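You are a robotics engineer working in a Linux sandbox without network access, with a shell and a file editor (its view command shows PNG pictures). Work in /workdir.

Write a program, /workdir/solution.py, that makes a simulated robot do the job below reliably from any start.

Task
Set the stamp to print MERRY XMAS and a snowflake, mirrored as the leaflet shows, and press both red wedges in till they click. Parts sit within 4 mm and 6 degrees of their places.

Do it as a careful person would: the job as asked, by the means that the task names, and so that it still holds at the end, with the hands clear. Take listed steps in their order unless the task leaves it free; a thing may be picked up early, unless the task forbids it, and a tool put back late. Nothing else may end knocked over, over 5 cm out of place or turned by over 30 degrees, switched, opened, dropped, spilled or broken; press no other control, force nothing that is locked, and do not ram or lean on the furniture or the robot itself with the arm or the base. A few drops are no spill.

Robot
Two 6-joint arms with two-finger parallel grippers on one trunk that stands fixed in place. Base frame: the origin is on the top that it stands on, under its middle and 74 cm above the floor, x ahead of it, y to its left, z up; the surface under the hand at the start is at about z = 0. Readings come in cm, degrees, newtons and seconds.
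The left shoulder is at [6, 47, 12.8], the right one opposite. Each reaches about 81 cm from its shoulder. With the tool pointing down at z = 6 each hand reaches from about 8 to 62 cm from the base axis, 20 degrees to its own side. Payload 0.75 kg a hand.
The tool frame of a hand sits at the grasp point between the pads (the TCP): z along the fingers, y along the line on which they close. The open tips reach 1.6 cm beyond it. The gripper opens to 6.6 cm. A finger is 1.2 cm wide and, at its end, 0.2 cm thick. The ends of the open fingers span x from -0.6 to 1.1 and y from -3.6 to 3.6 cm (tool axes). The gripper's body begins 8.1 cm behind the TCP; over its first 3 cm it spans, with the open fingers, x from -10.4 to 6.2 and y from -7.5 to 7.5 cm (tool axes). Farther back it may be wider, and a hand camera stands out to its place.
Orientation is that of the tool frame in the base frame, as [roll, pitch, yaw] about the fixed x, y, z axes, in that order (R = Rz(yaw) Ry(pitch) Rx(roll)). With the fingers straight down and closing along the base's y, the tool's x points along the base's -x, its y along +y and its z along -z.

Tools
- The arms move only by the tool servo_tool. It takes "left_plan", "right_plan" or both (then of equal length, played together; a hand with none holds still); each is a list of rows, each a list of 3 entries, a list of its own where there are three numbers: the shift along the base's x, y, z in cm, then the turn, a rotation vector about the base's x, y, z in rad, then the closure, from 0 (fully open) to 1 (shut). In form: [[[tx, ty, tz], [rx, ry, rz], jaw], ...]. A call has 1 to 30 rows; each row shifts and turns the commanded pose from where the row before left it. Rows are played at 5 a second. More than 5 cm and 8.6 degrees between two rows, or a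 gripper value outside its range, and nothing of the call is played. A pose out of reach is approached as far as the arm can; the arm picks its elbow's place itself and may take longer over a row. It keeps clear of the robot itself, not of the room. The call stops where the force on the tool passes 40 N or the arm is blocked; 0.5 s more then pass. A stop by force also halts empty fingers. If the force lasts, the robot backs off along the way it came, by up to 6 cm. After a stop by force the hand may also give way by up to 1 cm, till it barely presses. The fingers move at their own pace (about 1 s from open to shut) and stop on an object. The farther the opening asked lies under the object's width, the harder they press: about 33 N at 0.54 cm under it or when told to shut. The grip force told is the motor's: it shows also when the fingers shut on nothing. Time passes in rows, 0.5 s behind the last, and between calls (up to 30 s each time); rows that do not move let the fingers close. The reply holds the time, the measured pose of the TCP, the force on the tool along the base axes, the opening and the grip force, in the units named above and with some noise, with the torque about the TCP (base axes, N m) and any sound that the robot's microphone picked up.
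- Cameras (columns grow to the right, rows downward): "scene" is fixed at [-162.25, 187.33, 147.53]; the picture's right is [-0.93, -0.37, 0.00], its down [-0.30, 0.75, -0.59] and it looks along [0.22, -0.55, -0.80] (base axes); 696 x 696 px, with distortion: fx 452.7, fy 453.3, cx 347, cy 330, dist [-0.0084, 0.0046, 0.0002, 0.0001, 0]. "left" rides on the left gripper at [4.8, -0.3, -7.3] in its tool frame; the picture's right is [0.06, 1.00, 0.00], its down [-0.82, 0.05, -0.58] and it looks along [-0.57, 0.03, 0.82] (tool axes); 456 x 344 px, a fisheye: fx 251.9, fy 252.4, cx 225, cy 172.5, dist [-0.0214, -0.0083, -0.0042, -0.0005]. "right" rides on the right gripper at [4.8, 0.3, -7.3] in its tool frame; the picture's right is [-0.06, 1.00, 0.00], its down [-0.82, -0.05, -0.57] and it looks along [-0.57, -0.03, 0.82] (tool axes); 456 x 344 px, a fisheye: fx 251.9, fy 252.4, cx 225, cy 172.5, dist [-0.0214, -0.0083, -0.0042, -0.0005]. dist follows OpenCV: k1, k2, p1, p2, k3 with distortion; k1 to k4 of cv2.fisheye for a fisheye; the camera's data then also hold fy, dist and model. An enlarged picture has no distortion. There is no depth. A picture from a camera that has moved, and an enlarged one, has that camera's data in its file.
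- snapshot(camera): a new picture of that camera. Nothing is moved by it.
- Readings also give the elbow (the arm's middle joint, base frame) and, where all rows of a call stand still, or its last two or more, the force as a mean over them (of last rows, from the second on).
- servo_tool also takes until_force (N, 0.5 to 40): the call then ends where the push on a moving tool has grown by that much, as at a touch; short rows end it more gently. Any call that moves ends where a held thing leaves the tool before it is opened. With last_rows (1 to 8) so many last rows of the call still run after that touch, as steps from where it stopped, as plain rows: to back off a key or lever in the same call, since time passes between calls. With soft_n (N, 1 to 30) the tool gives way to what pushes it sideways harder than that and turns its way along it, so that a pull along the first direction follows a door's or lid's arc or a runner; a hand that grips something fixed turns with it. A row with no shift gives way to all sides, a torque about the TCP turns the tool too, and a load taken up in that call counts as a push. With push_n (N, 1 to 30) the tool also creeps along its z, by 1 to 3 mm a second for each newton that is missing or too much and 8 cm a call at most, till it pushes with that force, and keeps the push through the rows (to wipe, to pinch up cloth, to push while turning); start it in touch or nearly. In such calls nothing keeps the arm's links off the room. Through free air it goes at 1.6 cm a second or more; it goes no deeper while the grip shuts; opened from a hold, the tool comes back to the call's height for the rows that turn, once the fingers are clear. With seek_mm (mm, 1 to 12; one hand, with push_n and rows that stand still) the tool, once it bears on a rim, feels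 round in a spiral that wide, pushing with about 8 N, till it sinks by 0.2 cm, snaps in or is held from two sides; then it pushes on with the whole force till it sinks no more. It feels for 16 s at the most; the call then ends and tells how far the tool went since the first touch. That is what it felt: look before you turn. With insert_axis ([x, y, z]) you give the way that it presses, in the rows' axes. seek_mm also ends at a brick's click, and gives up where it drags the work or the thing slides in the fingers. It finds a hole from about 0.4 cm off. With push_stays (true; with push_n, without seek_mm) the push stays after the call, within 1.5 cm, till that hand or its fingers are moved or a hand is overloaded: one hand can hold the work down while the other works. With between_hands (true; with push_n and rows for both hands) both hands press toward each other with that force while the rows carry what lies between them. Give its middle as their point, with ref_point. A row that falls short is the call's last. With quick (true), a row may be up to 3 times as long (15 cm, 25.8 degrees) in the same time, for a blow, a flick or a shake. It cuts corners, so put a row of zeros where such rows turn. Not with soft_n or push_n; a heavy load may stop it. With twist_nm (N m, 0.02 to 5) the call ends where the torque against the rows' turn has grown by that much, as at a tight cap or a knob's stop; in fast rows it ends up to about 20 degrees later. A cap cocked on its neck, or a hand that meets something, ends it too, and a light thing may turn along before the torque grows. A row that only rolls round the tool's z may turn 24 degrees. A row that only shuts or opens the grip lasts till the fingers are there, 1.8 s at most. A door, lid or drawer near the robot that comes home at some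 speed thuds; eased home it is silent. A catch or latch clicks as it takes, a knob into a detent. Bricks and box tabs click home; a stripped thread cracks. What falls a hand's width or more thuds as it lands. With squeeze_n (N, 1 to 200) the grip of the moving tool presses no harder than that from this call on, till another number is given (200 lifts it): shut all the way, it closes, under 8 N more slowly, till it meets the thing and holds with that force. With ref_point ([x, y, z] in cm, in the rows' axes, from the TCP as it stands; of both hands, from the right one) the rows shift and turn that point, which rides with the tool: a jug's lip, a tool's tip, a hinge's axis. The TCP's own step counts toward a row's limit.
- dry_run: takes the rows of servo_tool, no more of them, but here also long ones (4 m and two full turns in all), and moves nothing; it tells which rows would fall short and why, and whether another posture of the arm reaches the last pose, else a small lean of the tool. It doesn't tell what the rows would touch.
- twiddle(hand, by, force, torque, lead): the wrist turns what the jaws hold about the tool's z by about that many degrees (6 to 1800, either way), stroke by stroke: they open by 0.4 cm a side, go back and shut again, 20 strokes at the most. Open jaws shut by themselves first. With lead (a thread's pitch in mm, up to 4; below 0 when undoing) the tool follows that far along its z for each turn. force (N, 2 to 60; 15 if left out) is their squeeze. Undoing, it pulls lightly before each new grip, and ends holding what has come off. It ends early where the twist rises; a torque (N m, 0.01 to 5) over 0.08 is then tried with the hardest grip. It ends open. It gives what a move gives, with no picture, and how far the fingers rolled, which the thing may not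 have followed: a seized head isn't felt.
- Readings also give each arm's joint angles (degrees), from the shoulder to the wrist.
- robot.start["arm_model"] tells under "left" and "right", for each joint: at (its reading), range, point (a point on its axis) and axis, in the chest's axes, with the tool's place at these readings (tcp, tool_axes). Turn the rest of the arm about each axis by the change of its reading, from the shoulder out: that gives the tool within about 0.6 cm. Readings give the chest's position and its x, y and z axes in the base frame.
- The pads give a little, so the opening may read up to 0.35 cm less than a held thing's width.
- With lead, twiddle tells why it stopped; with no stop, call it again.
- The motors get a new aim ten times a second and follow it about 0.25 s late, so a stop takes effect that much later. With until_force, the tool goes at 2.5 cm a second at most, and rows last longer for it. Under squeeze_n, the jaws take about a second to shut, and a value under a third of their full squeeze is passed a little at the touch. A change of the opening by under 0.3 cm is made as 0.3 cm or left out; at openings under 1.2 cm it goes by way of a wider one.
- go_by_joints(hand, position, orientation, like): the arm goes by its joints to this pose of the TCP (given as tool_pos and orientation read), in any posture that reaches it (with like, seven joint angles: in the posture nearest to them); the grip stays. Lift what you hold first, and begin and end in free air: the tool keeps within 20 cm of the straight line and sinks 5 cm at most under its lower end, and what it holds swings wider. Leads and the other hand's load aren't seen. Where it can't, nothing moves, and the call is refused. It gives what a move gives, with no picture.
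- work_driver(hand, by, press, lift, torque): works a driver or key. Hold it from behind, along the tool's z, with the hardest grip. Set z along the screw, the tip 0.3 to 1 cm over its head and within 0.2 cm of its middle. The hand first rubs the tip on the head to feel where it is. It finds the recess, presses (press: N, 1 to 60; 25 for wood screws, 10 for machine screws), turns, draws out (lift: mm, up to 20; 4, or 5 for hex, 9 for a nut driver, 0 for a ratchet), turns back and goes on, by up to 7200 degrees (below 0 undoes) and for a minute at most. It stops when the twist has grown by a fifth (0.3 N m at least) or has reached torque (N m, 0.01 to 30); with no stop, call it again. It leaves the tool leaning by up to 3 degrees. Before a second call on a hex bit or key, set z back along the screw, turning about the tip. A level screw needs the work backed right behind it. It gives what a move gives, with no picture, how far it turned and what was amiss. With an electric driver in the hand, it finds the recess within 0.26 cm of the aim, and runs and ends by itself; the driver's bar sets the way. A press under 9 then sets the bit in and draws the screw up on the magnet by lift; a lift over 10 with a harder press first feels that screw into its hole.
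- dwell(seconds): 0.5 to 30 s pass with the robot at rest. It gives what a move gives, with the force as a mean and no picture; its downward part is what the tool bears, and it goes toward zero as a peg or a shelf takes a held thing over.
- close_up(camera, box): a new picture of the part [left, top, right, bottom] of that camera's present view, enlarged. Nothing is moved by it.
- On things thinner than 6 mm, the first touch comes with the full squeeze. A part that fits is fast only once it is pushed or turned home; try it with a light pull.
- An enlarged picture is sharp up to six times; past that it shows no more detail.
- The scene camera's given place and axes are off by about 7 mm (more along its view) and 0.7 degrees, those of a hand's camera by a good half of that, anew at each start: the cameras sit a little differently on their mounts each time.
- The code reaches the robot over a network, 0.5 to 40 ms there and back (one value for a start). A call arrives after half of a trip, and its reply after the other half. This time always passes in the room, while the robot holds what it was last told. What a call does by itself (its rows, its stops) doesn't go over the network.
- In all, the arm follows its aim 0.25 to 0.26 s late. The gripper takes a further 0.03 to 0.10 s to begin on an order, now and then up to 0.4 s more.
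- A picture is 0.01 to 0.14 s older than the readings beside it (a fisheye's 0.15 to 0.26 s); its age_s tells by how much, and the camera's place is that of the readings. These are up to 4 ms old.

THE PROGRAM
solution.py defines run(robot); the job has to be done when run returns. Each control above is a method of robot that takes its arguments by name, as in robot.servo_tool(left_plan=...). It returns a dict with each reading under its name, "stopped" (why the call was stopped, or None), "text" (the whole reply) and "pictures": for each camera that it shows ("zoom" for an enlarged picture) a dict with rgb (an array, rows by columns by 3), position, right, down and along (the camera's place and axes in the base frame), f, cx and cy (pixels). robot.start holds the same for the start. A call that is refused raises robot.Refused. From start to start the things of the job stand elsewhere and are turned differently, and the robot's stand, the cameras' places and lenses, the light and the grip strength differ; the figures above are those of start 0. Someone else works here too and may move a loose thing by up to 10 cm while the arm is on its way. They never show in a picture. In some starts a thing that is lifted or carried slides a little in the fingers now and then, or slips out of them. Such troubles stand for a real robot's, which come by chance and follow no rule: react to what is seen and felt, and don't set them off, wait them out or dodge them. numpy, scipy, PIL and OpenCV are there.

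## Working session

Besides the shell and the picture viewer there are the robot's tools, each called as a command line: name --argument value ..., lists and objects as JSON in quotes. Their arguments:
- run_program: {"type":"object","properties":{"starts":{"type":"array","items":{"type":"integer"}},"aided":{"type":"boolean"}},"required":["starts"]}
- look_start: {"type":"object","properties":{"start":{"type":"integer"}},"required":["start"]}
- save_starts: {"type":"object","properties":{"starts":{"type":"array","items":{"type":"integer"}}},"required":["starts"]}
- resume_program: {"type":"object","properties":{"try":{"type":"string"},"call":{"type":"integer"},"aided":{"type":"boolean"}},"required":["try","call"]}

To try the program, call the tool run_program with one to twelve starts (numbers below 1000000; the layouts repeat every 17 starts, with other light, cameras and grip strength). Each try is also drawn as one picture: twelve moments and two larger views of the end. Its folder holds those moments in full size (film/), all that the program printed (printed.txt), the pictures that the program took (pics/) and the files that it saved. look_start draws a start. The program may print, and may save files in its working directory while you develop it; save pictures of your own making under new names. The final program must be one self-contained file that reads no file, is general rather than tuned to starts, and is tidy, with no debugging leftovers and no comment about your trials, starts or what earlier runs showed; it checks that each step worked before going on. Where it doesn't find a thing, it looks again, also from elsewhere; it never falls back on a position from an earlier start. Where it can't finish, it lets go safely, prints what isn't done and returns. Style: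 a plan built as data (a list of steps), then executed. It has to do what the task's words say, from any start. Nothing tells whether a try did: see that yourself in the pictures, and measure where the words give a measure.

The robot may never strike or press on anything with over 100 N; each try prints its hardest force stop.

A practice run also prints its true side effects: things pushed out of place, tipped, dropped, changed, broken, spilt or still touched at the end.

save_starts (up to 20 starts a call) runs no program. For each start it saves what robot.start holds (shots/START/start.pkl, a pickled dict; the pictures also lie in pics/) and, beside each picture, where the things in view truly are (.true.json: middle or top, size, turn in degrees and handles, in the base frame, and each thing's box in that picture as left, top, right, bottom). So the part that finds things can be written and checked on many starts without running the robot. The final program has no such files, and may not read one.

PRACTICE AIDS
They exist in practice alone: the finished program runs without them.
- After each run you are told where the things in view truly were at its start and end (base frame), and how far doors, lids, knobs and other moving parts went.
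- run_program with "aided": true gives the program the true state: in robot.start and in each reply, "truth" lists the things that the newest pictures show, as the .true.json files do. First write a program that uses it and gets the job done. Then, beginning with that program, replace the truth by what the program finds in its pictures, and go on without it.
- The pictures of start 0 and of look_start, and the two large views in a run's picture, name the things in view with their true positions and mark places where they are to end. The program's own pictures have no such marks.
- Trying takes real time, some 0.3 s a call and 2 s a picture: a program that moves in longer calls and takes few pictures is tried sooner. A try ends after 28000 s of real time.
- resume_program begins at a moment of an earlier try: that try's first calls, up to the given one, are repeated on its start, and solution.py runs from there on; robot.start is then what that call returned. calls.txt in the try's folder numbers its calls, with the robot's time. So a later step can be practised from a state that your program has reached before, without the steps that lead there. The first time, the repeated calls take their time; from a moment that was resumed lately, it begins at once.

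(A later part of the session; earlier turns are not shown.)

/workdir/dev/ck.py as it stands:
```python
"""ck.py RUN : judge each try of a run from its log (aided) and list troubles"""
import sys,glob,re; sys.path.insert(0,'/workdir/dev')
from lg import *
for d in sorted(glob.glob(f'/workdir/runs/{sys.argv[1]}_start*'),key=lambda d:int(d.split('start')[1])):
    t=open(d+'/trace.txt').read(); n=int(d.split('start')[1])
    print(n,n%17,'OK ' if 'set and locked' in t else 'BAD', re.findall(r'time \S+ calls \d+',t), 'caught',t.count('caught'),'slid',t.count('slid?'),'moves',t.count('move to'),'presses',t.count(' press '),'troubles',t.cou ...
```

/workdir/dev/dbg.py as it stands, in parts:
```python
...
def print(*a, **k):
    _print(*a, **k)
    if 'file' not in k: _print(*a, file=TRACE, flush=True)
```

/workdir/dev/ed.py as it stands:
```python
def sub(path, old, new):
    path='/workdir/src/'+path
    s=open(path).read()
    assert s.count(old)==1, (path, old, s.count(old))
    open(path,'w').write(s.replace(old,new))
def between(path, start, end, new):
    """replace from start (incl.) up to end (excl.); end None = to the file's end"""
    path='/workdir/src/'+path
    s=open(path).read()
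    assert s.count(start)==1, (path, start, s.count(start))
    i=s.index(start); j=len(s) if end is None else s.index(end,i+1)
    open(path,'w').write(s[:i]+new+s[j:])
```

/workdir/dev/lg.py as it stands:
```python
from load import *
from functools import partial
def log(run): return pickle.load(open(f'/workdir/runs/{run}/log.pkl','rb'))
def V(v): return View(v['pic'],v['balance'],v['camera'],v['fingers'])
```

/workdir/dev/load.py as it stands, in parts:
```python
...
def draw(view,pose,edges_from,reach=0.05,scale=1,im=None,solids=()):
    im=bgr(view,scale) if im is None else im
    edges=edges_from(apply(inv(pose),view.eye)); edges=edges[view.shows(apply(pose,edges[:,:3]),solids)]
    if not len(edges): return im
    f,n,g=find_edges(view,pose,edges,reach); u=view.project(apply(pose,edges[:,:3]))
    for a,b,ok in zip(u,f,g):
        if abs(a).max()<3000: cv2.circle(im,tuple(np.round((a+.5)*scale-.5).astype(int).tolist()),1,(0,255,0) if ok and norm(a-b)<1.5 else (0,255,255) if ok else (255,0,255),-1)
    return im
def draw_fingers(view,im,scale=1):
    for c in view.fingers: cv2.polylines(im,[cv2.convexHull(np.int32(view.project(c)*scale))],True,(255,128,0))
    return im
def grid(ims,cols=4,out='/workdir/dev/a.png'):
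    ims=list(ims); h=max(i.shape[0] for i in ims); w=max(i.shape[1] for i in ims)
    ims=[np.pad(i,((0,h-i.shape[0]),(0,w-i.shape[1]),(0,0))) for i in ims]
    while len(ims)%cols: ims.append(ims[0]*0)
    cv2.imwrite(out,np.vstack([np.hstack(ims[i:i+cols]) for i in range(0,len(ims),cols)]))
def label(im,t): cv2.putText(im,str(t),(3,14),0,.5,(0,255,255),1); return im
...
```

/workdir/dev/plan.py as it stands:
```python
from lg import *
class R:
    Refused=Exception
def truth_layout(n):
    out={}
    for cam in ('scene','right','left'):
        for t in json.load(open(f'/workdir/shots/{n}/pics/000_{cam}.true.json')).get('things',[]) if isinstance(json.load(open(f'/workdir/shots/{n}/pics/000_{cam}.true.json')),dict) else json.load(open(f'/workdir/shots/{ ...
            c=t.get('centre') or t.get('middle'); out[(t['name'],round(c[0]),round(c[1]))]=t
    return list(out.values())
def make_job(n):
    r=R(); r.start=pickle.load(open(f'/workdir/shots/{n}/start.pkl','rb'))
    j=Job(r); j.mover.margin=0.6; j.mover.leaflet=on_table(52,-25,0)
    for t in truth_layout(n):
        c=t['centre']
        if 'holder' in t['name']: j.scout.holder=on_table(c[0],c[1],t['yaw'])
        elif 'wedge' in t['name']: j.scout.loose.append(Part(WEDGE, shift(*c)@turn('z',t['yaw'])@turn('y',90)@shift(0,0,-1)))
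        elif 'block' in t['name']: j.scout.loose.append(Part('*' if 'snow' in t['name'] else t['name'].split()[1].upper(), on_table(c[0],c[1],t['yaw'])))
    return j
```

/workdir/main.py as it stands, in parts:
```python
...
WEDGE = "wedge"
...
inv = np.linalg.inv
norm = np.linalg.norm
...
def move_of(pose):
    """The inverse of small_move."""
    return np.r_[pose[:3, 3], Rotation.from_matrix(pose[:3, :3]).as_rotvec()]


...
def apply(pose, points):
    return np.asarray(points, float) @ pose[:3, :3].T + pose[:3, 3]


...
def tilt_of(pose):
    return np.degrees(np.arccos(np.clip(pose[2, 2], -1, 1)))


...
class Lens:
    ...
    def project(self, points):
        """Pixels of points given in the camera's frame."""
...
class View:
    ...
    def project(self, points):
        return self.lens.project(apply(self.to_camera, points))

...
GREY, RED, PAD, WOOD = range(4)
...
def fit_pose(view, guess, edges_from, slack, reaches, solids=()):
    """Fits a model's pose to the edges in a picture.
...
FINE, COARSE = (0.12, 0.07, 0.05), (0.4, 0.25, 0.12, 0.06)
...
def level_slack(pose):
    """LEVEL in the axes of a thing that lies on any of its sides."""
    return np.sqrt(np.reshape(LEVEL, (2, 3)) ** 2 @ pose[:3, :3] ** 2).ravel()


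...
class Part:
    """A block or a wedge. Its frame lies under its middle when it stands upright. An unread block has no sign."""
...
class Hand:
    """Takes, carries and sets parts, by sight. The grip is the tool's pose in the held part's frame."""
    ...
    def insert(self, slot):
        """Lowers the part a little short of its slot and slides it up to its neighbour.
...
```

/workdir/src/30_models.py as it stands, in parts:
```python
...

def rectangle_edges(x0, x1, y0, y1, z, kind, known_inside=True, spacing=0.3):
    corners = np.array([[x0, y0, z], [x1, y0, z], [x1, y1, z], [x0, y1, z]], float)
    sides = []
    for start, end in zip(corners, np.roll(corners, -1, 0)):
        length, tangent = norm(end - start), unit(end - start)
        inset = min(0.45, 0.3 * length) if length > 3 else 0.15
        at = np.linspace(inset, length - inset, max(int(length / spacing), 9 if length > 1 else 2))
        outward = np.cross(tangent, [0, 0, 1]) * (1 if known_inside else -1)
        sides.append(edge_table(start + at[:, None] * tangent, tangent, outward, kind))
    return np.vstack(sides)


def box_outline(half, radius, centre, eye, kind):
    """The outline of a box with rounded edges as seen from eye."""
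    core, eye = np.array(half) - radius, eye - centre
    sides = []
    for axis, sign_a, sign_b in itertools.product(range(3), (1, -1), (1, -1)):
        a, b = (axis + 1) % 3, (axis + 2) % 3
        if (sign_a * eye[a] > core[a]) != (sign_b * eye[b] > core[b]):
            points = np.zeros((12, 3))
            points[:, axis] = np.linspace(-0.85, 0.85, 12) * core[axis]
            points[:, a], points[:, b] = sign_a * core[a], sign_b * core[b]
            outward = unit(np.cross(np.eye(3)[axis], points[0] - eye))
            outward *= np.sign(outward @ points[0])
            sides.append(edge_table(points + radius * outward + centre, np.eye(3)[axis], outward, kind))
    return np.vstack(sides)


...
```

run_program --starts '[1,3,4,5,6,7,8,9]' --aided true

```text
start 1: the program ran to its end; ended at 770 s after 683 calls; force stops 0; side effects: none; picture: runs/020_start1/film.png
truly, at the start (base frame, cm): type holder middle [38.0, -21.6, 0.8], turned 1.0 degrees; letter m block middle [24.6, -9.4, 1.3], turned -174.0 degrees; letter e block middle [32.1, -13.2, 1.3], turned -124.0 degrees; letter r block middle [27.5, -2.5, 1.3], turned -5.0 degrees; letter r block middle [24.1, -23.6, 1.3], turned -174.0 degrees; letter y block middle [29.5, -54.3, 1.3], turned 107.0 degrees; letter x block middle [26.3, -30.0, 1.3], turned -68.0 degrees; letter m block middle [25.2, -34.2, 1.3], turned -68.0 degrees; letter a block middle [35.4, -40.4, 1.3], turned -159.0 degrees; letter s block middle [44.5, -4.5, 1.3], turned -74.0 degrees; snowflake block middle [35.9, -35.4, 1.3], turned -66.0 degrees; red wedge middle [40.6, -30.6, 0.7], turned 28.0 degrees; red wedge middle [18.4, -33.6, 0.7], turned 105.0 degrees; thick rainbow tag middle [40.5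, 49.3, 2.3], turned -90.0 degrees; rainbow trimmings board middle [34.0, 46.0, 1.1], turned -90.0 degrees; sample card middle [43.5, 27.5, 0.5], turned -90.0 degrees
truly, at the end (base frame, cm): type holder middle [38.0, -21.6, 0.8], turned 1.0 degrees; letter m block middle [40.5, -23.7, 1.9], turned 1.0 degrees; letter e block middle [40.4, -19.4, 1.9], turned 1.0 degrees; letter r block middle [37.2, -19.5, 1.9], turned 1.0 degrees; letter r block middle [38.8, -19.4, 1.9], turned 1.0 degrees; letter y block middle [35.6, -19.4, 1.9], turned 2.0 degrees; letter x block middle [42.0, -23.7, 1.9], turned -179.0 degrees; letter m block middle [41.9, -19.3, 1.9], turned 1.0 degrees; letter a block middle [38.9, -23.7, 1.9], turned 1.0 degrees; letter s block middle [37.3, -23.8, 1.9], turned -179.0 degrees; snowflake block middle [35.7, -23.8, 1.9], turned -179.0 degrees; red wedge middle [34.0, -23.9, 1.7], turned 1.0 degrees; red wedge middle [33.9, -19.5, 1.7], turned 2.0 degrees; thick rainbow tag middle [40.5, 49.3, 2.3], turned -90.0 degrees; rainbow trimmings board middle [34.0, 46.0, 1.1], turned -90.0 degrees; sample card middle [43.5, 27.5, 0.5], turned -90.0 degrees
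The stamp is set and locked.
time 770.3 calls 683 pics 215 cpu 28

start 3: the program ran to its end; ended at 786 s after 677 calls; force stops 0; side effects: none; picture: runs/020_start3/film.png
truly, at the start (base frame, cm): type holder middle [29.5, -21.5, 0.8], turned -94.0 degrees; letter m block middle [32.7, -11.4, 1.3], turned -153.0 degrees; letter e block middle [39.0, -37.7, 1.3], turned -164.0 degrees; letter r block middle [45.6, -1.2, 1.3], turned -100.0 degrees; letter r block middle [35.3, -34.8, 1.3], turned -82.0 degrees; letter y block middle [38.7, -28.4, 1.3], turned -3.0 degrees; letter x block middle [21.5, -24.9, 1.3], turned -69.0 degrees; letter m block middle [9.9, -23.7, 1.3], turned -96.0 degrees; letter a block middle [26.7, -30.5, 1.3], turned 10.0 degrees; letter s block middle [43.8, -27.8, 1.3], turned 136.0 degrees; snowflake block middle [13.7, -30.6, 1.3], turned -104.0 degrees; red wedge middle [29.0, -1.4, 0.7], turned -62.0 degrees; red wedge middle [39.4, -10.1, 0.7], turned -131.0 degrees; thick rainbow tag middle [40.5, 49.3, 2.3], turned -90.0 degrees; rainbow trimmings board middle [34.0, 46.0, 1.1], turned -90.0 degrees; sample card middle [43.5, 27.5, 0.5], turned -90.0 degrees
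truly, at the end (base frame, cm): type holder middle [29.5, -21.5, 0.8], turned -94.0 degrees; letter m block middle [27.1, -23.8, 1.9], turned -93.0 degrees; letter e block middle [31.5, -24.0, 1.9], turned -94.0 degrees; letter r block middle [31.7, -20.9, 1.9], turned -94.0 degrees; letter r block middle [31.6, -22.5, 1.9], turned -94.0 degrees; letter y block middle [31.8, -19.3, 1.9], turned -94.0 degrees; letter x block middle [27.0, -25.4, 1.9], turned 87.0 degrees; letter m block middle [31.4, -25.6, 1.9], turned -94.0 degrees; letter a block middle [27.2, -22.2, 1.9], turned -93.0 degrees; letter s block middle [27.3, -20.6, 1.9], turned -93.0 degrees; snowflake block middle [27.4, -19.0, 1.9], turned 87.0 degrees; red wedge middle [27.5, -17.3, 1.7], turned 87.0 degrees; red wedge middle [31.9, -17.6, 1.7], turned 87.0 degrees; thick rainbow tag middle [40.5, 49.3, 2.3], turned -90.0 degrees; rainbow trimmings board middle [34.0, 46.0, 1.1], turned -90.0 degrees; sample card middle [43.5, 27.5, 0.5], turned -90.0 degrees
The stamp is set and locked.
time 786.3 calls 677 pics 211 cpu 26

start 4: the program ran to its end; ended at 879 s after 783 calls; force stops 0; side effects: none; picture: runs/020_start4/film.png
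truly, at the start (base frame, cm): type holder middle [39.2, -19.7, 0.8], turned -74.0 degrees; letter m block middle [14.5, -35.8, 1.3], turned 140.0 degrees; letter e block middle [22.5, -15.0, 1.3], turned -143.0 degrees; letter r block middle [23.7, -2.1, 1.3], turned 51.0 degrees; letter r block middle [48.3, -15.6, 1.3], turned 30.0 degrees; letter y block middle [30.2, -19.4, 1.3], turned 44.0 degrees; letter x block middle [26.0, -6.7, 1.3], turned 134.0 degrees; letter m block middle [39.2, -39.9, 1.3], turned 18.0 degrees; letter a block middle [43.2, -9.6, 1.3], turned 72.0 degrees; letter s block middle [30.0, -11.6, 1.3], turned 110.0 degrees; snowflake block middle [19.2, -22.6, 1.3], turned -166.0 degrees; red wedge middle [27.6, -25.0, 0.7], turned 144.0 degrees; red wedge middle [26.7, -32.6, 0.7], turned -179.0 degrees; thick rainbow tag middle [40.5, 49.3, 2.3], turned -90.0 degrees; rainbow trimmings board middle [34.0, 46.0, 1.1], turned -90.0 degrees; sample card middle [43.5, 27.5, 0.5], turned -90.0 degrees
truly, at the end (base frame, cm): type holder middle [39.2, -19.7, 0.8], turned -74.0 degrees; letter m block middle [42.4, -22.9, 1.9], turned -74.0 degrees; letter e block middle [41.9, -21.4, 1.9], turned -74.0 degrees; letter r block middle [41.1, -18.4, 1.9], turned -74.0 degrees; letter r block middle [41.5, -19.9, 1.9], turned -74.0 degrees; letter y block middle [40.6, -16.8, 1.9], turned -74.0 degrees; letter x block middle [38.2, -24.1, 1.9], turned -74.0 degrees; letter m block middle [37.7, -22.6, 1.9], turned -74.0 degrees; letter a block middle [37.3, -21.1, 1.9], turned -74.0 degrees; letter s block middle [36.8, -19.6, 1.9], turned -74.0 degrees; snowflake block middle [36.4, -18.1, 1.9], turned 106.0 degrees; red wedge middle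 [36.0, -16.4, 1.7], turned -73.0 degrees; red wedge middle [40.2, -15.2, 1.7], turned 107.0 degrees; thick rainbow tag middle [40.5, 49.3, 2.3], turned -90.0 degrees; rainbow trimmings board middle [34.0, 46.0, 1.1], turned -90.0 degrees; sample card middle [43.5, 27.5, 0.5], turned -90.0 degrees
While setting M in row 1: a part is not where it was.
   at call 82
The stamp is set and locked.
time 879.2 calls 783 pics 260 cpu 33

start 5: the program ran to its end; ended at 892 s after 787 calls; force stops 0; side effects: none; picture: runs/020_start5/film.png
truly, at the start (base frame, cm): type holder middle [39.8, -23.3, 0.8], turned -77.0 degrees; letter m block middle [25.2, -19.8, 1.3], turned 5.0 degrees; letter e block middle [27.7, -28.7, 1.3], turned -96.0 degrees; letter r block middle [12.8, -23.8, 1.3], turned -92.0 degrees; letter r block middle [40.2, -33.3, 1.3], turned -9.0 degrees; letter y block middle [43.9, -38.7, 1.3], turned -69.0 degrees; letter x block middle [45.6, -0.8, 1.3], turned 161.0 degrees; letter m block middle [32.9, -44.2, 1.3], turned 110.0 degrees; letter a block middle [21.7, -12.4, 1.3], turned 74.0 degrees; letter s block middle [16.9, -27.8, 1.3], turned 81.0 degrees; snowflake block middle [27.9, -42.6, 1.3], turned 118.0 degrees; red wedge middle [10.4, -31.9, 0.7], turned 48.0 degrees; red wedge middle [45.2, -43.6, 0.7], turned -81.0 degrees; thick rainbow tag middle [40.5, 49.3, 2.3], turned -90.0 degrees; rainbow trimmings board middle [34.0, 46.0, 1.1], turned -90.0 degrees; sample card middle [43.5, 27.5, 0.5], turned -90.0 degrees
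truly, at the end (base frame, cm): type holder middle [39.8, -23.3, 0.8], turned -77.0 degrees; letter m block middle [42.8, -26.7, 1.9], turned -77.0 degrees; letter e block middle [42.4, -25.2, 1.9], turned -77.0 degrees; letter r block middle [41.7, -22.1, 1.9], turned -77.0 degrees; letter r block middle [42.1, -23.6, 1.9], turned -77.0 degrees; letter y block middle [41.4, -20.6, 1.9], turned -77.0 degrees; letter x block middle [38.5, -27.7, 1.9], turned -77.0 degrees; letter m block middle [38.2, -26.2, 1.9], turned -77.0 degrees; letter a block middle [37.8, -24.6, 1.9], turned -77.0 degrees; letter s block middle [37.4, -23.1, 1.9], turned -77.0 degrees; snowflake block middle [37.1, -21.5, 1.9], turned -77.0 degrees; red wedge middle [41.0, -18.9, 1.7], turned -77.0 degrees; red wedge middle [36.7, -19.9, 1.7], turned 103.0 degrees; thick rainbow tag middle [40.5, 49.3, 2.3], turned -90.0 degrees; rainbow trimmings board middle [34.0, 46.0, 1.1], turned -90.0 degrees; stamp leaflet middle [59.5, -28.2, 13.3], turned -91.0 degrees
The stamp is set and locked.
time 892.1 calls 787 pics 249 cpu 30

start 6: the program ran to its end; ended at 868 s after 755 calls; force stops 0; side effects: none; picture: runs/020_start6/film.png
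truly, at the start (base frame, cm): type holder middle [20.1, -9.2, 0.8], turned -112.0 degrees; letter m block middle [32.1, -22.6, 1.3], turned -8.0 degrees; letter e block middle [46.8, -28.8, 1.3], turned -20.0 degrees; letter r block middle [38.3, -22.9, 1.3], turned -100.0 degrees; letter r block middle [41.3, -42.2, 1.3], turned -44.0 degrees; letter y block middle [21.7, -19.9, 1.3], turned -86.0 degrees; letter x block middle [44.6, -12.5, 1.3], turned 18.0 degrees; letter m block middle [41.6, -31.8, 1.3], turned 126.0 degrees; letter a block middle [27.1, -26.4, 1.3], turned 105.0 degrees; letter s block middle [30.8, -18.7, 1.3], turned -20.0 degrees; snowflake block middle [32.1, -40.5, 1.3], turned -32.0 degrees; red wedge middle [47.7, -24.5, 0.7], turned 140.0 degrees; red wedge middle [33.5, -1.0, 0.7], turned 134.0 degrees; gold joy topper middle [25.5, 9.0, 2.5], turned -90.0 degrees; thick burgundy tag middle [40.5, 5.7, 2.3], turned -90.0 degrees; burgundy trimmings board middle [34.0, 9.0, 1.1], turned -90.0 degrees
truly, at the end (base frame, cm): type holder middle [20.1, -9.2, 0.8], turned -112.0 degrees; letter m block middle [20.7, -13.7, 1.9], turned -112.0 degrees; letter e block middle [21.2, -12.2, 1.9], turned -112.0 degrees; letter r block middle [21.8, -10.8, 1.9], turned -112.0 degrees; letter r block middle [22.4, -9.3, 1.9], turned -112.0 degrees; letter y block middle [23.0, -7.9, 1.9], turned -112.0 degrees; letter x block middle [16.6, -12.1, 1.9], turned -112.0 degrees; letter m block middle [17.2, -10.6, 1.9], turned -112.0 degrees; letter a block middle [17.8, -9.1, 1.9], turned -112.0 degrees; letter s block middle [18.4, -7.7, 1.9], turned 68.0 degrees; snowflake block middle [19.0, -6.2, 1.9], turned 68.0 degrees; red wedge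 middle [23.7, -6.3, 1.7], turned -112.0 degrees; red wedge middle [19.6, -4.6, 1.7], turned 68.0 degrees; rainbow trimmings board middle [34.0, 46.0, 1.1], turned -90.0 degrees; thick rainbow tag middle [40.5, 49.3, 2.3], turned -90.0 degrees; sample card middle [43.5, 27.5, 0.5], turned -90.0 degrees
While setting the wedge in row 2: there is no clear way.
   at call 639
The stamp is set and locked.
time 868.4 calls 755 pics 233 cpu 33

start 7: the program ran to its end; ended at 743 s after 675 calls; force stops 0; side effects: none; picture: runs/020_start7/film.png
truly, at the start (base frame, cm): type holder middle [27.1, -35.1, 0.8], turned 101.0 degrees; letter m block middle [12.3, -21.9, 1.3], turned 173.0 degrees; letter e block middle [26.6, -5.4, 1.3], turned -56.0 degrees; letter r block middle [8.2, -29.4, 1.3], turned 155.0 degrees; letter r block middle [36.7, -42.1, 1.3], turned 172.0 degrees; letter y block middle [43.3, -39.5, 1.3], turned -41.0 degrees; letter x block middle [32.6, -18.5, 1.3], turned 29.0 degrees; letter m block middle [43.3, -56.1, 1.3], turned 124.0 degrees; letter a block middle [26.3, -24.9, 1.3], turned -70.0 degrees; letter s block middle [34.8, -11.6, 1.3], turned 146.0 degrees; snowflake block middle [25.1, -46.0, 1.3], turned 66.0 degrees; red wedge middle [17.0, -21.2, 0.7], turned -47.0 degrees; red wedge middle [41.7, -25.3, 0.7], turned -9.0 degrees; thick rainbow tag middle [40.5, 49.3, 2.3], turned -90.0 degrees; rainbow trimmings board middle [34.0, 46.0, 1.1], turned -90.0 degrees; sample card middle [43.5, 27.5, 0.5], turned -90.0 degrees
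truly, at the end (base frame, cm): type holder middle [27.1, -35.1, 0.8], turned 101.0 degrees; letter m block middle [24.2, -31.6, 1.9], turned 101.0 degrees; letter e block middle [24.5, -33.2, 1.9], turned 101.0 degrees; letter r block middle [25.2, -36.3, 1.9], turned 101.0 degrees; letter r block middle [24.9, -34.7, 1.9], turned 101.0 degrees; letter y block middle [25.4, -37.8, 1.9], turned 101.0 degrees; letter x block middle [28.5, -30.7, 1.9], turned 101.0 degrees; letter m block middle [28.8, -32.3, 1.9], turned 101.0 degrees; letter a block middle [29.1, -33.8, 1.9], turned 101.0 degrees; letter s block middle [29.5, -35.4, 1.9], turned 102.0 degrees; snowflake block middle [29.8, -37.0, 1.9], turned 102.0 degrees; red wedge middle [25.8, -39.5, 1.7], turned 101.0 degrees; red wedge middle [30.1, -38.6, 1.7], turned -79.0 degrees; thick rainbow tag middle [40.5, 49.3, 2.3], turned -90.0 degrees; rainbow trimmings board middle [34.0, 46.0, 1.1], turned -90.0 degrees; stamp leaflet middle [62.7, -30.0, 13.3], turned -92.0 degrees
The stamp is set and locked.
time 742.9 calls 675 pics 220 cpu 26

start 8: the program ran to its end; ended at 719 s after 632 calls; force stops 0; side effects: none; picture: runs/020_start8/film.png
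truly, at the start (base frame, cm): type holder middle [31.6, -17.9, 0.8], turned -120.0 degrees; letter m block middle [29.8, -48.9, 1.3], turned -119.0 degrees; letter e block middle [40.1, -38.0, 1.3], turned -36.0 degrees; letter r block middle [19.1, -1.7, 1.3], turned 159.0 degrees; letter r block middle [22.1, -21.4, 1.3], turned -130.0 degrees; letter y block middle [14.7, -27.5, 1.3], turned 30.0 degrees; letter x block middle [43.3, -18.5, 1.3], turned -7.0 degrees; letter m block middle [31.8, -32.4, 1.3], turned -55.0 degrees; letter a block middle [14.0, -14.0, 1.3], turned 85.0 degrees; letter s block middle [44.7, -10.7, 1.3], turned 89.0 degrees; snowflake block middle [17.4, -36.4, 1.3], turned 53.0 degrees; red wedge middle [25.5, -3.1, 0.7], turned 98.0 degrees; red wedge middle [33.5, -39.4, 0.7], turned 40.0 degrees; gold joy topper middle [25.5, 9.0, 2.5], turned -90.0 degrees; thick burgundy tag middle [40.5, 5.7, 2.3], turned -90.0 degrees; burgundy trimmings board middle [34.0, 9.0, 1.1], turned -90.0 degrees
truly, at the end (base frame, cm): type holder middle [31.6, -17.9, 0.8], turned -120.0 degrees; letter m block middle [28.5, -18.9, 1.9], turned -120.0 degrees; letter e block middle [32.4, -21.1, 1.9], turned -120.0 degrees; letter r block middle [33.9, -18.4, 1.9], turned -120.0 degrees; letter r block middle [33.1, -19.7, 1.9], turned -120.0 degrees; letter y block middle [34.7, -17.0, 1.9], turned -120.0 degrees; letter x block middle [27.8, -20.3, 1.9], turned 60.0 degrees; letter m block middle [31.5, -22.5, 1.9], turned -120.0 degrees; letter a block middle [29.3, -17.5, 1.9], turned -120.0 degrees; letter s block middle [30.1, -16.1, 1.9], turned -120.0 degrees; snowflake block middle [30.9, -14.8, 1.9], turned 60.0 degrees; red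 wedge middle [31.7, -13.3, 1.7], turned 60.0 degrees; red wedge middle [35.5, -15.5, 1.7], turned -119.0 degrees; rainbow trimmings board middle [34.0, 46.0, 1.1], turned -90.0 degrees; thick rainbow tag middle [40.5, 49.3, 2.3], turned -90.0 degrees; sample card middle [43.5, 27.5, 0.5], turned -90.0 degrees
The stamp is set and locked.
time 719.4 calls 632 pics 199 cpu 24

start 9: the program ran to its end; ended at 764 s after 641 calls; force stops 0; side effects: none; picture: runs/020_start9/film.png
truly, at the start (base frame, cm): type holder middle [34.0, -23.7, 0.8], turned 179.0 degrees; letter e block middle [42.9, -48.2, 1.3], turned 37.0 degrees; letter r block middle [20.1, -35.3, 1.3], turned -111.0 degrees; letter r block middle [35.7, -46.9, 1.3], turned -117.0 degrees; letter x block middle [27.7, -7.5, 1.3], turned -156.0 degrees; letter m block middle [30.2, -40.3, 1.3], turned 99.0 degrees; letter a block middle [43.7, -23.2, 1.3], turned -92.0 degrees; letter s block middle [24.1, -30.3, 1.3], turned -95.0 degrees; snowflake block middle [23.7, -21.5, 1.3], turned -97.0 degrees; red wedge middle [18.5, -47.6, 0.7], turned -152.0 degrees; red wedge middle [24.5, -37.5, 0.7], turned 11.0 degrees; thick rainbow tag middle [40.5, 44.3, 2.3], turned -90.0 degrees; rainbow trimmings board middle [34.0, 41.0, 1.1], turned -90.0 degrees; sample card middle [43.5, 22.5, 0.5], turned -90.0 degrees; joy tag leaflet middle [62.6, 22.5, 13.3], turned -90.0 degrees; stamp leaflet middle [61.4, -28.0, 13.3], turned -90.0 degrees
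truly, at the end (base frame, cm): type holder middle [34.0, -23.7, 0.8], turned 179.0 degrees; letter m block middle [31.6, -21.4, 1.9], turned 179.0 degrees; letter e block middle [31.6, -25.8, 1.9], turned 179.0 degrees; letter r block middle [33.1, -25.8, 1.9], turned 179.0 degrees; letter r block middle [34.7, -25.9, 1.9], turned 179.0 degrees; letter y block middle [36.3, -25.9, 1.9], turned 179.0 degrees; letter x block middle [30.0, -21.4, 1.9], turned -1.0 degrees; letter m block middle [30.0, -25.8, 1.9], turned 179.0 degrees; letter a block middle [33.2, -21.5, 1.9], turned 179.0 degrees; letter s block middle [34.8, -21.5, 1.9], turned -1.0 degrees; snowflake block middle [36.4, -21.5, 1.9], turned -1.0 degrees; red wedge middle [38.1, -21.5, 1.7], turned -2.0 degrees; red wedge middle [38.0, -25.9, 1.7], turned -1.0 degrees; thick rainbow tag middle [40.5, 44.3, 2.3], turned -90.0 degrees; rainbow trimmings board middle [34.0, 41.0, 1.1], turned -90.0 degrees; stamp leaflet middle [61.4, -28.0, 13.3], turned -90.0 degrees
The stamp is set and locked.
time 763.8 calls 641 pics 202 cpu 25
```

```bash
cd /workdir
cp -r src dev/src_v3; python3 dev/ck.py 020; sed -n 1,14p runs/020_start4/trace.txt | cut -c1-140; grep -B8 -A6 "While" runs/020_start6/trace.txt | cut -c1-140; python3 - <<'E'
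import sys; sys.path.insert(0,'/workdir/dev')
from lg import *
import glob
# look for things that moved on their own
for d in sorted(glob.glob('/workdir/runs/020_*')):
    L=log(d.split('/')[-1]); first=L['views'][0]['truth']
    if d.endswith('4'):
        for v in L['views']:
            if 40<v['n']<100: print(v['n'],v['who'][-1],[(t['centre'],t['yaw']) for t in v['truth'] or [] if 'letter m' in t['name']])
E
```

```text
1 1 OK  ['time 770.3 calls 683'] caught 0 slid 2 moves 4 presses 15 troubles 0
3 3 OK  ['time 786.3 calls 677'] caught 1 slid 2 moves 4 presses 12 troubles 0
4 4 OK  ['time 879.2 calls 783'] caught 6 slid 2 moves 3 presses 7 troubles 1
5 5 OK  ['time 892.1 calls 787'] caught 8 slid 1 moves 4 presses 8 troubles 0
6 6 OK  ['time 868.4 calls 755'] caught 5 slid 3 moves 4 presses 8 troubles 1
7 7 OK  ['time 742.9 calls 675'] caught 5 slid 2 moves 2 presses 9 troubles 0
8 8 OK  ['time 719.4 calls 632'] caught 1 slid 1 moves 3 presses 7 troubles 0
9 9 OK  ['time 763.8 calls 641'] caught 0 slid 2 moves 3 presses 7 troubles 0
42 cal [0.02 0.03 0.   0.02 0.02 0.02 0.02 0.02]
78 survey *AEMMRRSXYww
78 M M [ 13.95 -35.89   1.25] 0
78   move to [ 30. -40.   0.] 0
82   loc 0.0 0 [-0.4 -0.4  0. ]
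While setting M in row 1: a part is not where it was.
   at call 82
119 survey *AEMMRRSXYww
119 M M [ 21.54 -30.05   1.25] 0
123   loc 0.94 107 [0.02 0.05 0.04]
127   loc 0.9 99 [ 0.01  0.01 -0.01]
131   loc 0.88 94 [ 0.01 -0.02 -0.02]
132   grip 1.87 33.3 [-0.11 -0.07 -0.06]
134   held 0.79 74 ch [-0.03  0.02  0.03] [ 0.1 -0.1  0. ]
622 wedge wedge [34.39 -1.69  0.69] 90
622   move to [ 30.17 -12.96   0.09] 10
628   loc 0.81 58 [ 0.01 -0.02 -0.02]
632   loc 0.81 58 [0.01 0.02 0.02]
636   loc 0.81 58 [ 0.   -0.03 -0.  ]
637   grip 1.9 31.1 [ 0.09 -0.06 -0.08]
639   slid? 1.0 50
639   held 1.0 50 ch [-0.17 -0.01 -0.15] [ 0.3 17.1  0.4]
While setting the wedge in row 2: there is no clear way.
   at call 639
643 survey 
644   held 1.0 50 ch [-0.03  0.01 -0.  ] [-0.1 -0.6  0.3]
648   held 1.0 38 ch [-0.01  0.   -0.  ] [-0.1 -0.3 -0. ]
650   held 1.0 38 ch [ 0. -0.  0.] [ 0.  0. -0.]
652    touch [0.4, 0.84, 1.24] -0.19
42 calibrate [([14.5, -35.8, 1.3], 140.0), ([39.2, -39.9, 1.3], 18.0)]
45 get_bearings [([14.5, -35.8, 1.3], 140.0), ([39.2, -39.9, 1.3], 18.0)]
48 survey [([14.5, -35.8, 1.3], 140.0), ([39.2, -39.9, 1.3], 18.0)]
51 survey [([14.5, -35.8, 1.3], 140.0), ([39.2, -39.9, 1.3], 18.0)]
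54 survey [([14.5, -35.8, 1.3], 140.0), ([39.2, -39.9, 1.3], 18.0)]
57 survey [([14.5, -35.8, 1.3], 140.0), ([39.2, -39.9, 1.3], 18.0)]
60 survey [([14.5, -35.8, 1.3], 140.0), ([39.2, -39.9, 1.3], 18.0)]
63 survey [([14.5, -35.8, 1.3], 140.0), ([39.2, -39.9, 1.3], 18.0)]
66 survey [([14.5, -35.8, 1.3], 140.0), ([39.2, -39.9, 1.3], 18.0)]
69 survey [([14.5, -35.8, 1.3], 140.0), ([39.2, -39.9, 1.3], 18.0)]
72 survey [([14.5, -35.8, 1.3], 140.0), ([39.2, -39.9, 1.3], 18.0)]
75 survey [([14.5, -35.8, 1.3], 140.0), ([39.2, -39.9, 1.3], 18.0)]
78 survey [([14.5, -35.8, 1.3], 140.0), ([39.2, -39.9, 1.3], 18.0)]
82 relocate [([22.0, -29.9, 1.3], 142.0), ([39.2, -39.9, 1.3], 18.0)]
87 search_holder [([22.0, -29.9, 1.3], 142.0), ([39.2, -39.9, 1.3], 18.0)]
90 survey [([22.0, -29.9, 1.3], 142.0), ([39.2, -39.9, 1.3], 18.0)]
93 survey [([22.0, -29.9, 1.3], 142.0), ([39.2, -39.9, 1.3], 18.0)]
96 survey [([22.0, -29.9, 1.3], 142.0), ([39.2, -39.9, 1.3], 18.0)]
99 survey [([22.0, -29.9, 1.3], 142.0), ([39.2, -39.9, 1.3], 18.0)]
```

```bash
cd /workdir && for d in runs/020_start*; do echo $d; grep -A1 "slid?" $d/trace.txt | grep held | cut -c1-90; done; grep -h "caught" runs/020_start[4567]/trace.txt | cut -c1-60 | paste - - - 
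```

```text
runs/020_start1
513   held 1.0 50 ch [-0.17 -0.03 -0.17] [-0.1 16.2  0.1]
603   held 1.0 54 ch [ 0.06 -0.02 -0.06] [0.  4.6 0.1]
runs/020_start3
485   held 0.96 52 ch [-0.24 -0.03 -0.08] [-0.2 13.3 -0.1]
611   held 0.77 40 ch [-0.08 -0.   -0.11] [-0.1 12.6  0.1]
runs/020_start4
607   held 1.0 54 ch [ 0.03  0.01 -0.03] [-0.2  3.8 -0. ]
708   held 1.0 54 ch [ 0.04 -0.01 -0.04] [-0.3  3.8 -0. ]
runs/020_start5
709   held 0.79 44 ch [ 0.7  -0.05 -0.49] [  0.2 -15.5   0.2]
runs/020_start6
538   held 1.0 54 ch [-0.02 -0.02 -0.1 ] [ 0.1  4.5 -0. ]
543   held 0.79 41 ch [ 0.44 -0.06 -0.06] [-0.1 -5.7  0.3]
639   held 1.0 50 ch [-0.17 -0.01 -0.15] [ 0.3 17.1  0.4]
runs/020_start7
500   held 1.0 52 ch [-0.14  0.01 -0.11] [-0.2 14.9 -0. ]
598   held 1.0 52 ch [-0.16  0.01 -0.13] [-0.2 15.   0.1]
runs/020_start8
552   held 1.0 52 ch [-0.15 -0.01 -0.16] [-0.2 17.1  0.2]
runs/020_start9
491   held 1.0 53 ch [ 0.05  0.03 -0.09] [ 0.8  4.3 -0. ]
574   held 1.0 52 ch [-0.16  0.01 -0.15] [-0.  15.7 -0. ]
197   caught [ 0.04  0.   -0.4 ]	212   caught [-0.1   0.04 -0.41]	226   caught [-0.04  0.02 -0.36]
234   caught [ 0.27  0.   -0.27]	444   caught [-0.    0.03 -0.25]	451   caught [ 0.02 -0.05 -0.41]
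139   caught [-0.06 -0.1  -0.48]	428   caught [ 0.06 -0.04 -0.33]	432   caught [-0.08  0.03 -0.29]
436   caught [ 0.08 -0.14 -0.44]	442   caught [-0.01  0.05 -0.4 ]	643   caught [ 0.05 -0.03 -0.26]
649   caught [ 0.01 -0.25 -0.41]	661   caught [-0.02  0.07 -0.28]	149   caught [ 0.1  -0.01 -0.26]
447   caught [ 0.25  0.03 -0.4 ]	453   caught [-0.11 -0.01 -0.28]	459   caught [ 0.05 -0.   -0.47]
471   caught [-0.08  0.05 -0.37]	255   caught [ 0.09  0.1  -0.35]	300   caught [ 0.01 -0.01 -0.31]
305   caught [-0.1   0.04 -0.38]	356   caught [-0.04  0.03 -0.4 ]	362   caught [ 0.05 -0.02 -0.39]
```

```bash
cd /workdir && python3 - <<'E'
import sys; sys.path.insert(0,'dev')
from plan import *
L=log('020_start6')
vs=[v for v in L['views'] if 631<v['n']<=650 and v['who'][-1] in ('relocate','look_at_part')]
ims=[]
for v in vs[1:5]:
    w=V(v); im=bgr(w); st=v['state']
    print(v['n'],[(t['centre'],t['yaw'],t['tilt']) for t in v['truth'] if 'wedge' in t['name']])
    if st['held']:
        p=Part(WEDGE,v['pose']@inv(st['grip'])); draw(w,p.pose,p.edges,im=im); print(round(tilt_of(p.pose),1))
    ims.append(label(draw_fingers(w,im),v['n']))
grid(ims,4)
E
```

```text
636 [([23.7, -6.2, 1.7], -112.0, 0), ([33.5, -1.0, 0.7], 134.0, 90)]
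639 [([23.7, -6.2, 1.7], -112.0, 0), ([33.4, -1.0, 4.4], 42.0, 90)]
89.9
644 [([23.7, -6.2, 1.7], -112.0, 0), ([27.4, -8.3, 24.9], -165.0, 73)]
89.9
648 [([23.7, -6.2, 1.7], -112.0, 0), ([29.4, -12.4, 4.7], -174.0, 74)]
90.1
```

View /workdir/dev/a.png

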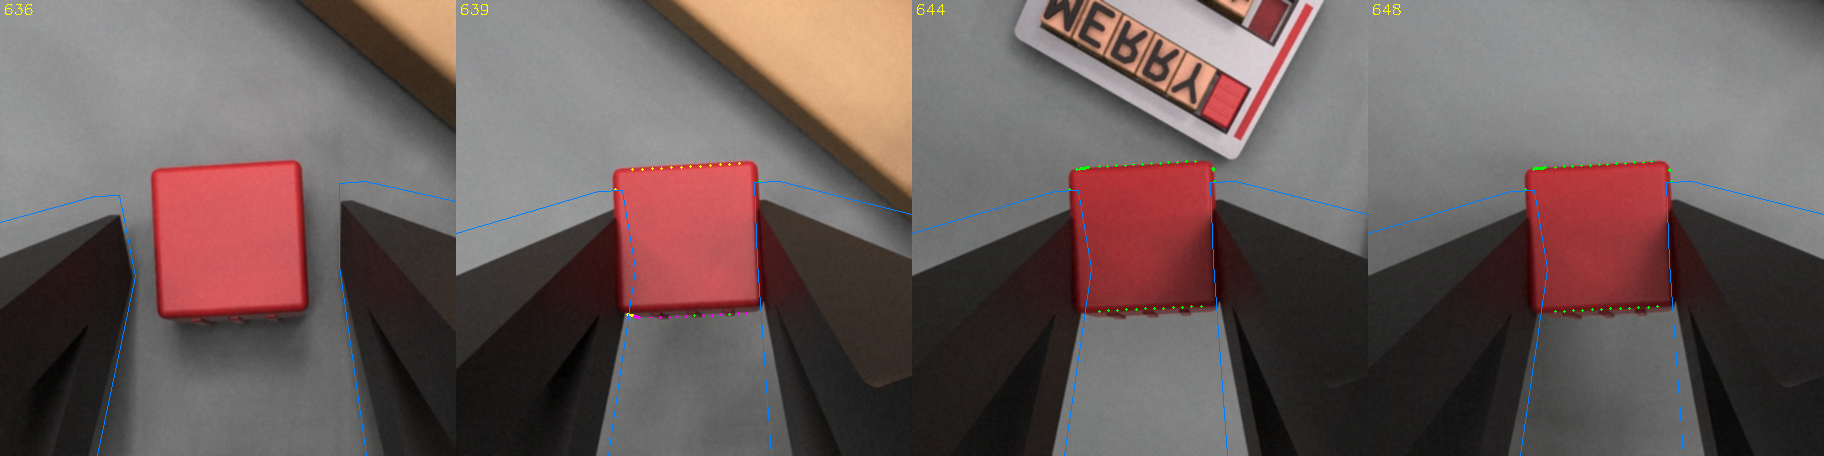

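```bash
cd /workdir && cat > dev/s6.py <<'E'
import sys,glob; sys.path.insert(0,'dev')
from plan import *
ims=[]
for d in sorted(glob.glob('runs/020_*')):
    L=log(d[5:])
    for v0,v in zip(L['views'],L['views'][1:]):
        st=v['state']
        if v['who'][-2:]==['take','look_at_part'] and st['held'][0]==WEDGE and tilt_of(st['held'][1])>45:
            w=V(v); p=Part(WEDGE,v['pose']@inv(st['grip']))
            f=fit_pose(w,p.pose,p.edges,Hand.IN_HAND,(0.25,*FINE)); ch=move_of(inv(p.pose)@f.pose)
            print(d[9:],v['n'],round(f.support,2),f.found,ch[:3],np.degrees(ch[3:]).round(1),f.spread[[0,2]].round(2),np.degrees(f.spread[4]).round(1))
            if f.support<.7: ims.append(label(draw(w,f.pose,p.edges,scale=2)[260:720,240:700],v['n']))
grid(ims[:8],4)
E
python3 dev/s6.py
```

```text
start1 447 1.0 48 [-0.08  0.03 -0.  ] [-0.2 -0.7  0.2] [0.05 0.01] 1.9
start1 480 1.0 48 [-0.02 -0.04 -0.01] [-0.5  0.5 -0.2] [0.04 0.01] 1.9
start1 513 0.62 25 [-0.02 -0.04 -0.04] [-0.1 -0.5 -0. ] [0.07 0.02] 1.9
start1 603 0.69 29 [-0.   -0.03 -0.  ] [-0.   0.6 -0.1] [0.06 0.01] 1.7
start3 447 1.0 48 [-0.04 -0.04 -0.02] [-0.2 -0.3 -0.1] [0.03 0.01] 0.8
start3 482 0.98 53 [-0.02 -0.    0.01] [-0.1  0.2 -0. ] [0.04 0.  ] 0.6
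start3 571 0.98 47 [-0.02 -0.01  0.03] [-0.1  0.3 -0.3] [0.05 0.02] 2.5
start3 608 1.0 52 [-0.01 -0.01 -0.02] [-0.3  0.2  0.1] [0.05 0.  ] 0.6
start4 607 0.64 27 [0.01 0.01 0.02] [-0.1 -0.6  0.1] [0.06 0.01] 1.5
start4 708 0.64 27 [0.   0.01 0.01] [-0.2 -0.7  0.1] [0.06 0.01] 1.4
start5 552 1.0 48 [-0.02 -0.01  0.01] [ 0.2 -1.   0. ] [0.05 0.01] 2.2
start5 586 1.0 50 [-0.01  0.02 -0.02] [0.4 1.8 0. ] [0.05 0.  ] 0.7
start5 706 1.0 30 [-0.02 -0.01 -0.01] [ 0.1 -0.  -0. ] [0.02 0.07] 0.8
start6 502 1.0 48 [-0.03  0.01 -0.01] [-0.  -0.3 -0. ] [0.05 0.02] 1.8
start6 538 0.64 23 [-0.04 -0.02 -0.04] [-0.1 -0.8  0.1] [0.09 0.02] 1.5
start6 639 0.62 21 [ 0.05 -0.01 -0.03] [-0.  -1.7  0.1] [0.11 0.02] 2.2
start6 675 1.0 40 [-0.03 -0.02 -0.03] [0.1 4.  0. ] [0.07 0.01] 0.8
start7 500 0.62 25 [-0.    0.01  0.01] [-0.1 -0.2  0. ] [0.07 0.01] 2.2
start7 598 0.65 26 [-0.02  0.01 -0.03] [-0.1  1.9  0.1] [0.07 0.01] 2.1
start8 437 1.0 48 [-0.   -0.01 -0.01] [0.  0.1 0.4] [0.03 0.02] 1.7
start8 470 1.0 52 [ 0.04 -0.01 -0.09] [-0.   5.1 -0. ] [0.05 0.  ] 0.7
start8 552 0.58 19 [-0.03 -0.01 -0.02] [-0.1  0.5  0. ] [0.11 0.02] 1.6
start9 452 0.96 55 [ 0.    0.   -0.03] [ 0.5  0.2 -0.1] [0.03 0.01] 0.8
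start9 491 0.61 22 [-0.03  0.01 -0.02] [ 0.5 -0.4 -0.2] [0.09 0.02] 1.8
start9 574 0.64 25 [-0.03  0.01 -0.02] [-0.1  0.1 -0. ] [0.1  0.01] 2.0
```

View /workdir/dev/a.png

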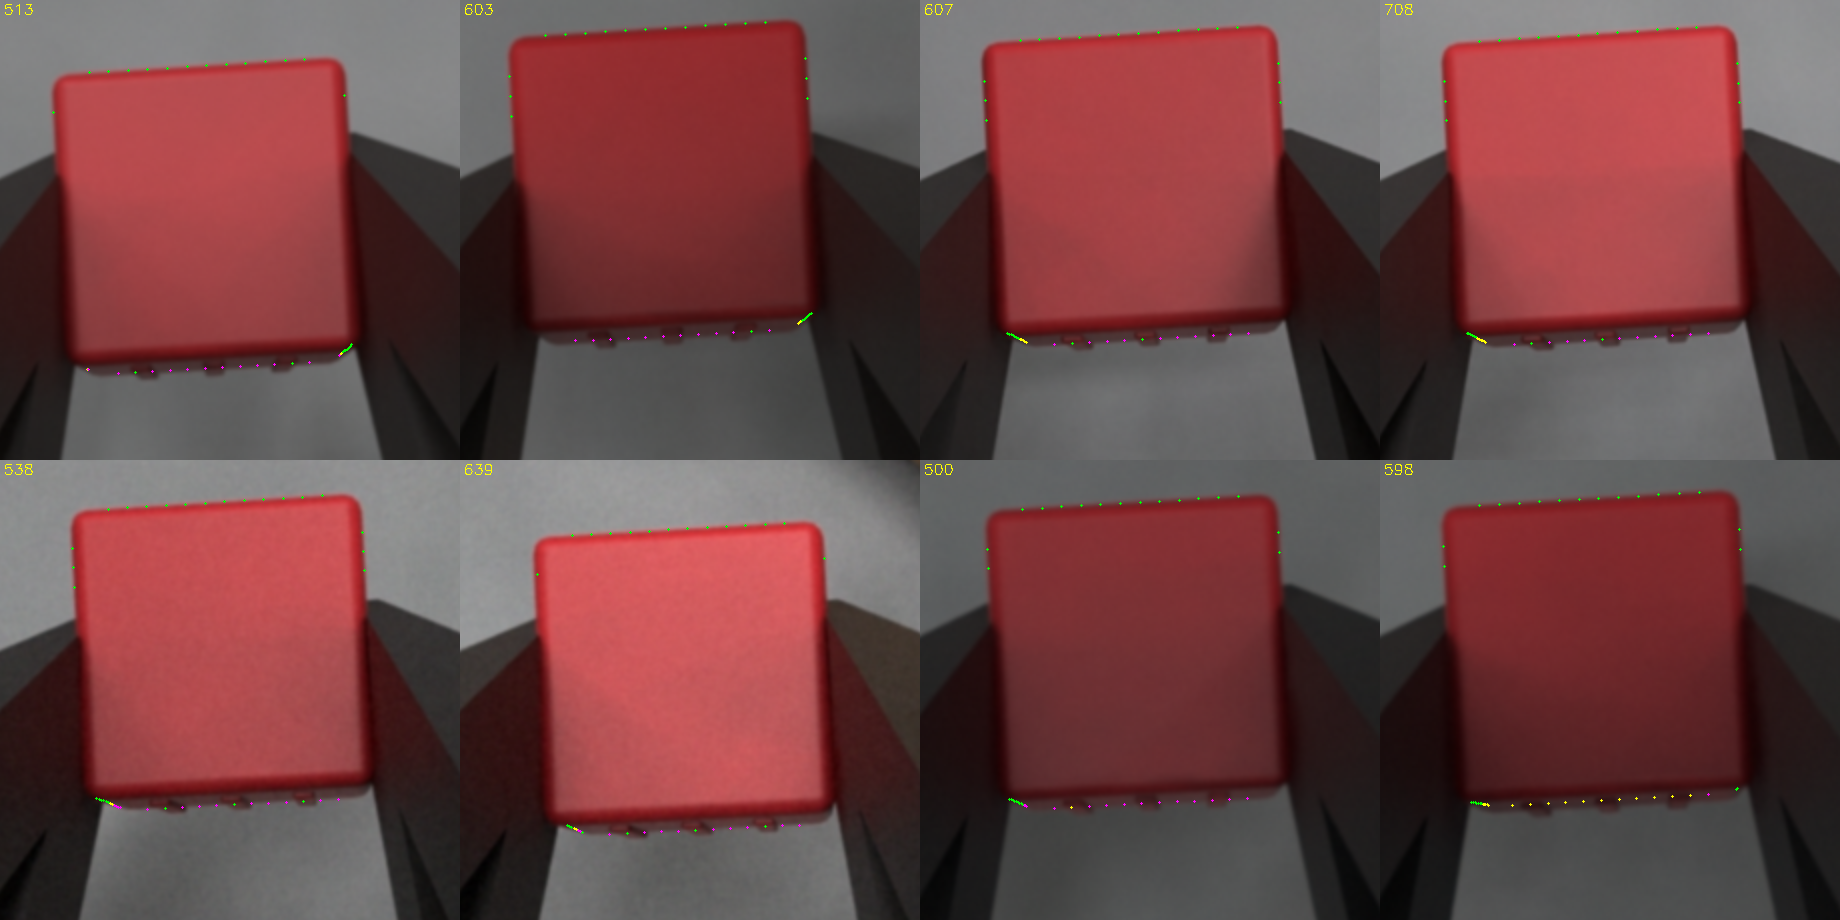

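```bash
cd /workdir && python3 - <<'E'
import sys; sys.path.insert(0,'/workdir/dev')
from ed import *
between('30_models.py','def box_outline','            points = np.zeros((12, 3))','''def box_outline(half, radius, centre, eye, kind):
    """The outline of a box with rounded edges as seen from eye. A red face shows no colour at a grazing angle."""
    core, eye = np.array(half) - radius, eye - centre
    beyond = core + GRAZING * norm(eye) * (kind == RED)
    sides = []
    for axis, sign_a, sign_b in itertools.product(range(3), (1, -1), (1, -1)):
        a, b = (axis + 1) % 3, (axis + 2) % 3
        if (sign_a * eye[a] > beyond[a]) != (sign_b * eye[b] > beyond[b]):
''')
sub('30_models.py','def rectangle_edges','GRAZING = 0.2\n\n\ndef rectangle_edges')
E
cat > dev/s6.py <<'E'
import sys,glob; sys.path.insert(0,'dev')
from plan import *
import load
C=[]
for d in sorted(glob.glob('runs/020_*')):
    L=log(d[5:])
    for v,nx in zip(L['views'],L['views'][1:]):
        st=v['state']
        if v['who'][-2:]==['take','look_at_part'] and st['held'][0]==WEDGE:
            C.append(('held' if tilt_of(st['held'][1])>45 else 'up',V(v),Part(WEDGE,v['pose']@inv(st['grip'])),Hand.IN_HAND))
        if v['who'][-1]=='relocate' and nx['state']:
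            for s,P,_ in nx['state']['loose']:
                if s==WEDGE and norm(P[:2,3]-v['pose'][:2,3])<4.5 and norm(V(v).project(apply(P,(0,0,1)))-228)<80: C.append(('loc',V(v),Part(WEDGE,P),level_slack(P)))
for g in (0,0.1,0.15,0.2,0.25,0.3):
    load.GRAZING=g; s=''
    for k in ('held','up','loc'):
        F=[(fit_pose(w,p.pose,p.edges,sl,(0.25,*FINE)),p) for kk,w,p,sl in C if kk==k]
        sup=np.array([f.support for f,p in F]); ch=np.array([move_of(inv(p.pose)@f.pose) for f,p in F])
        s+=f' | {k} {len(F)} sup {np.percentile(sup,[0,10,50]).round(2)} nmin {min(f.found for f,p in F)} d {norm(ch[:,:3],axis=1).max():.2f} r {np.degrees(norm(ch[:,3:],axis=1)).max():.1f}'
    print(g,s)
E
python3 dev/s6.py
```

```text
0  | held 25 sup [0.58 0.62 0.98] nmin 19 d 0.10 r 5.1 | up 16 sup [1. 1. 1.] nmin 30 d 0.20 r 0.6 | loc 82 sup [0.81 0.83 0.97] nmin 58 d 0.01 r 0.3
0.1  | held 25 sup [0.58 0.6  1.  ] nmin 18 d 0.08 r 1.3 | up 16 sup [1. 1. 1.] nmin 30 d 0.20 r 0.6 | loc 82 sup [0.89 0.96 1.  ] nmin 45 d 0.03 r 0.3
0.15  | held 25 sup [0.93 0.97 1.  ] nmin 26 d 0.08 r 1.4 | up 16 sup [1. 1. 1.] nmin 30 d 0.20 r 0.6 | loc 82 sup [0.89 0.96 1.  ] nmin 45 d 0.03 r 0.3
0.2  | held 25 sup [0.93 0.97 1.  ] nmin 26 d 0.08 r 1.4 | up 16 sup [1. 1. 1.] nmin 30 d 0.20 r 0.6 | loc 82 sup [0.89 0.96 1.  ] nmin 45 d 0.03 r 0.3
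0.25  | held 25 sup [0.6  0.97 1.  ] nmin 18 d 0.08 r 1.4 | up 16 sup [1. 1. 1.] nmin 30 d 0.20 r 0.6 | loc 82 sup [0.89 0.96 1.  ] nmin 45 d 0.04 r 0.3
0.3  | held 25 sup [0.6  0.97 1.  ] nmin 18 d 0.08 r 1.4 | up 16 sup [1. 1. 1.] nmin 30 d 0.20 r 0.6 | loc 82 sup [0.75 0.96 1.  ] nmin 36 d 0.07 r 0.3
```

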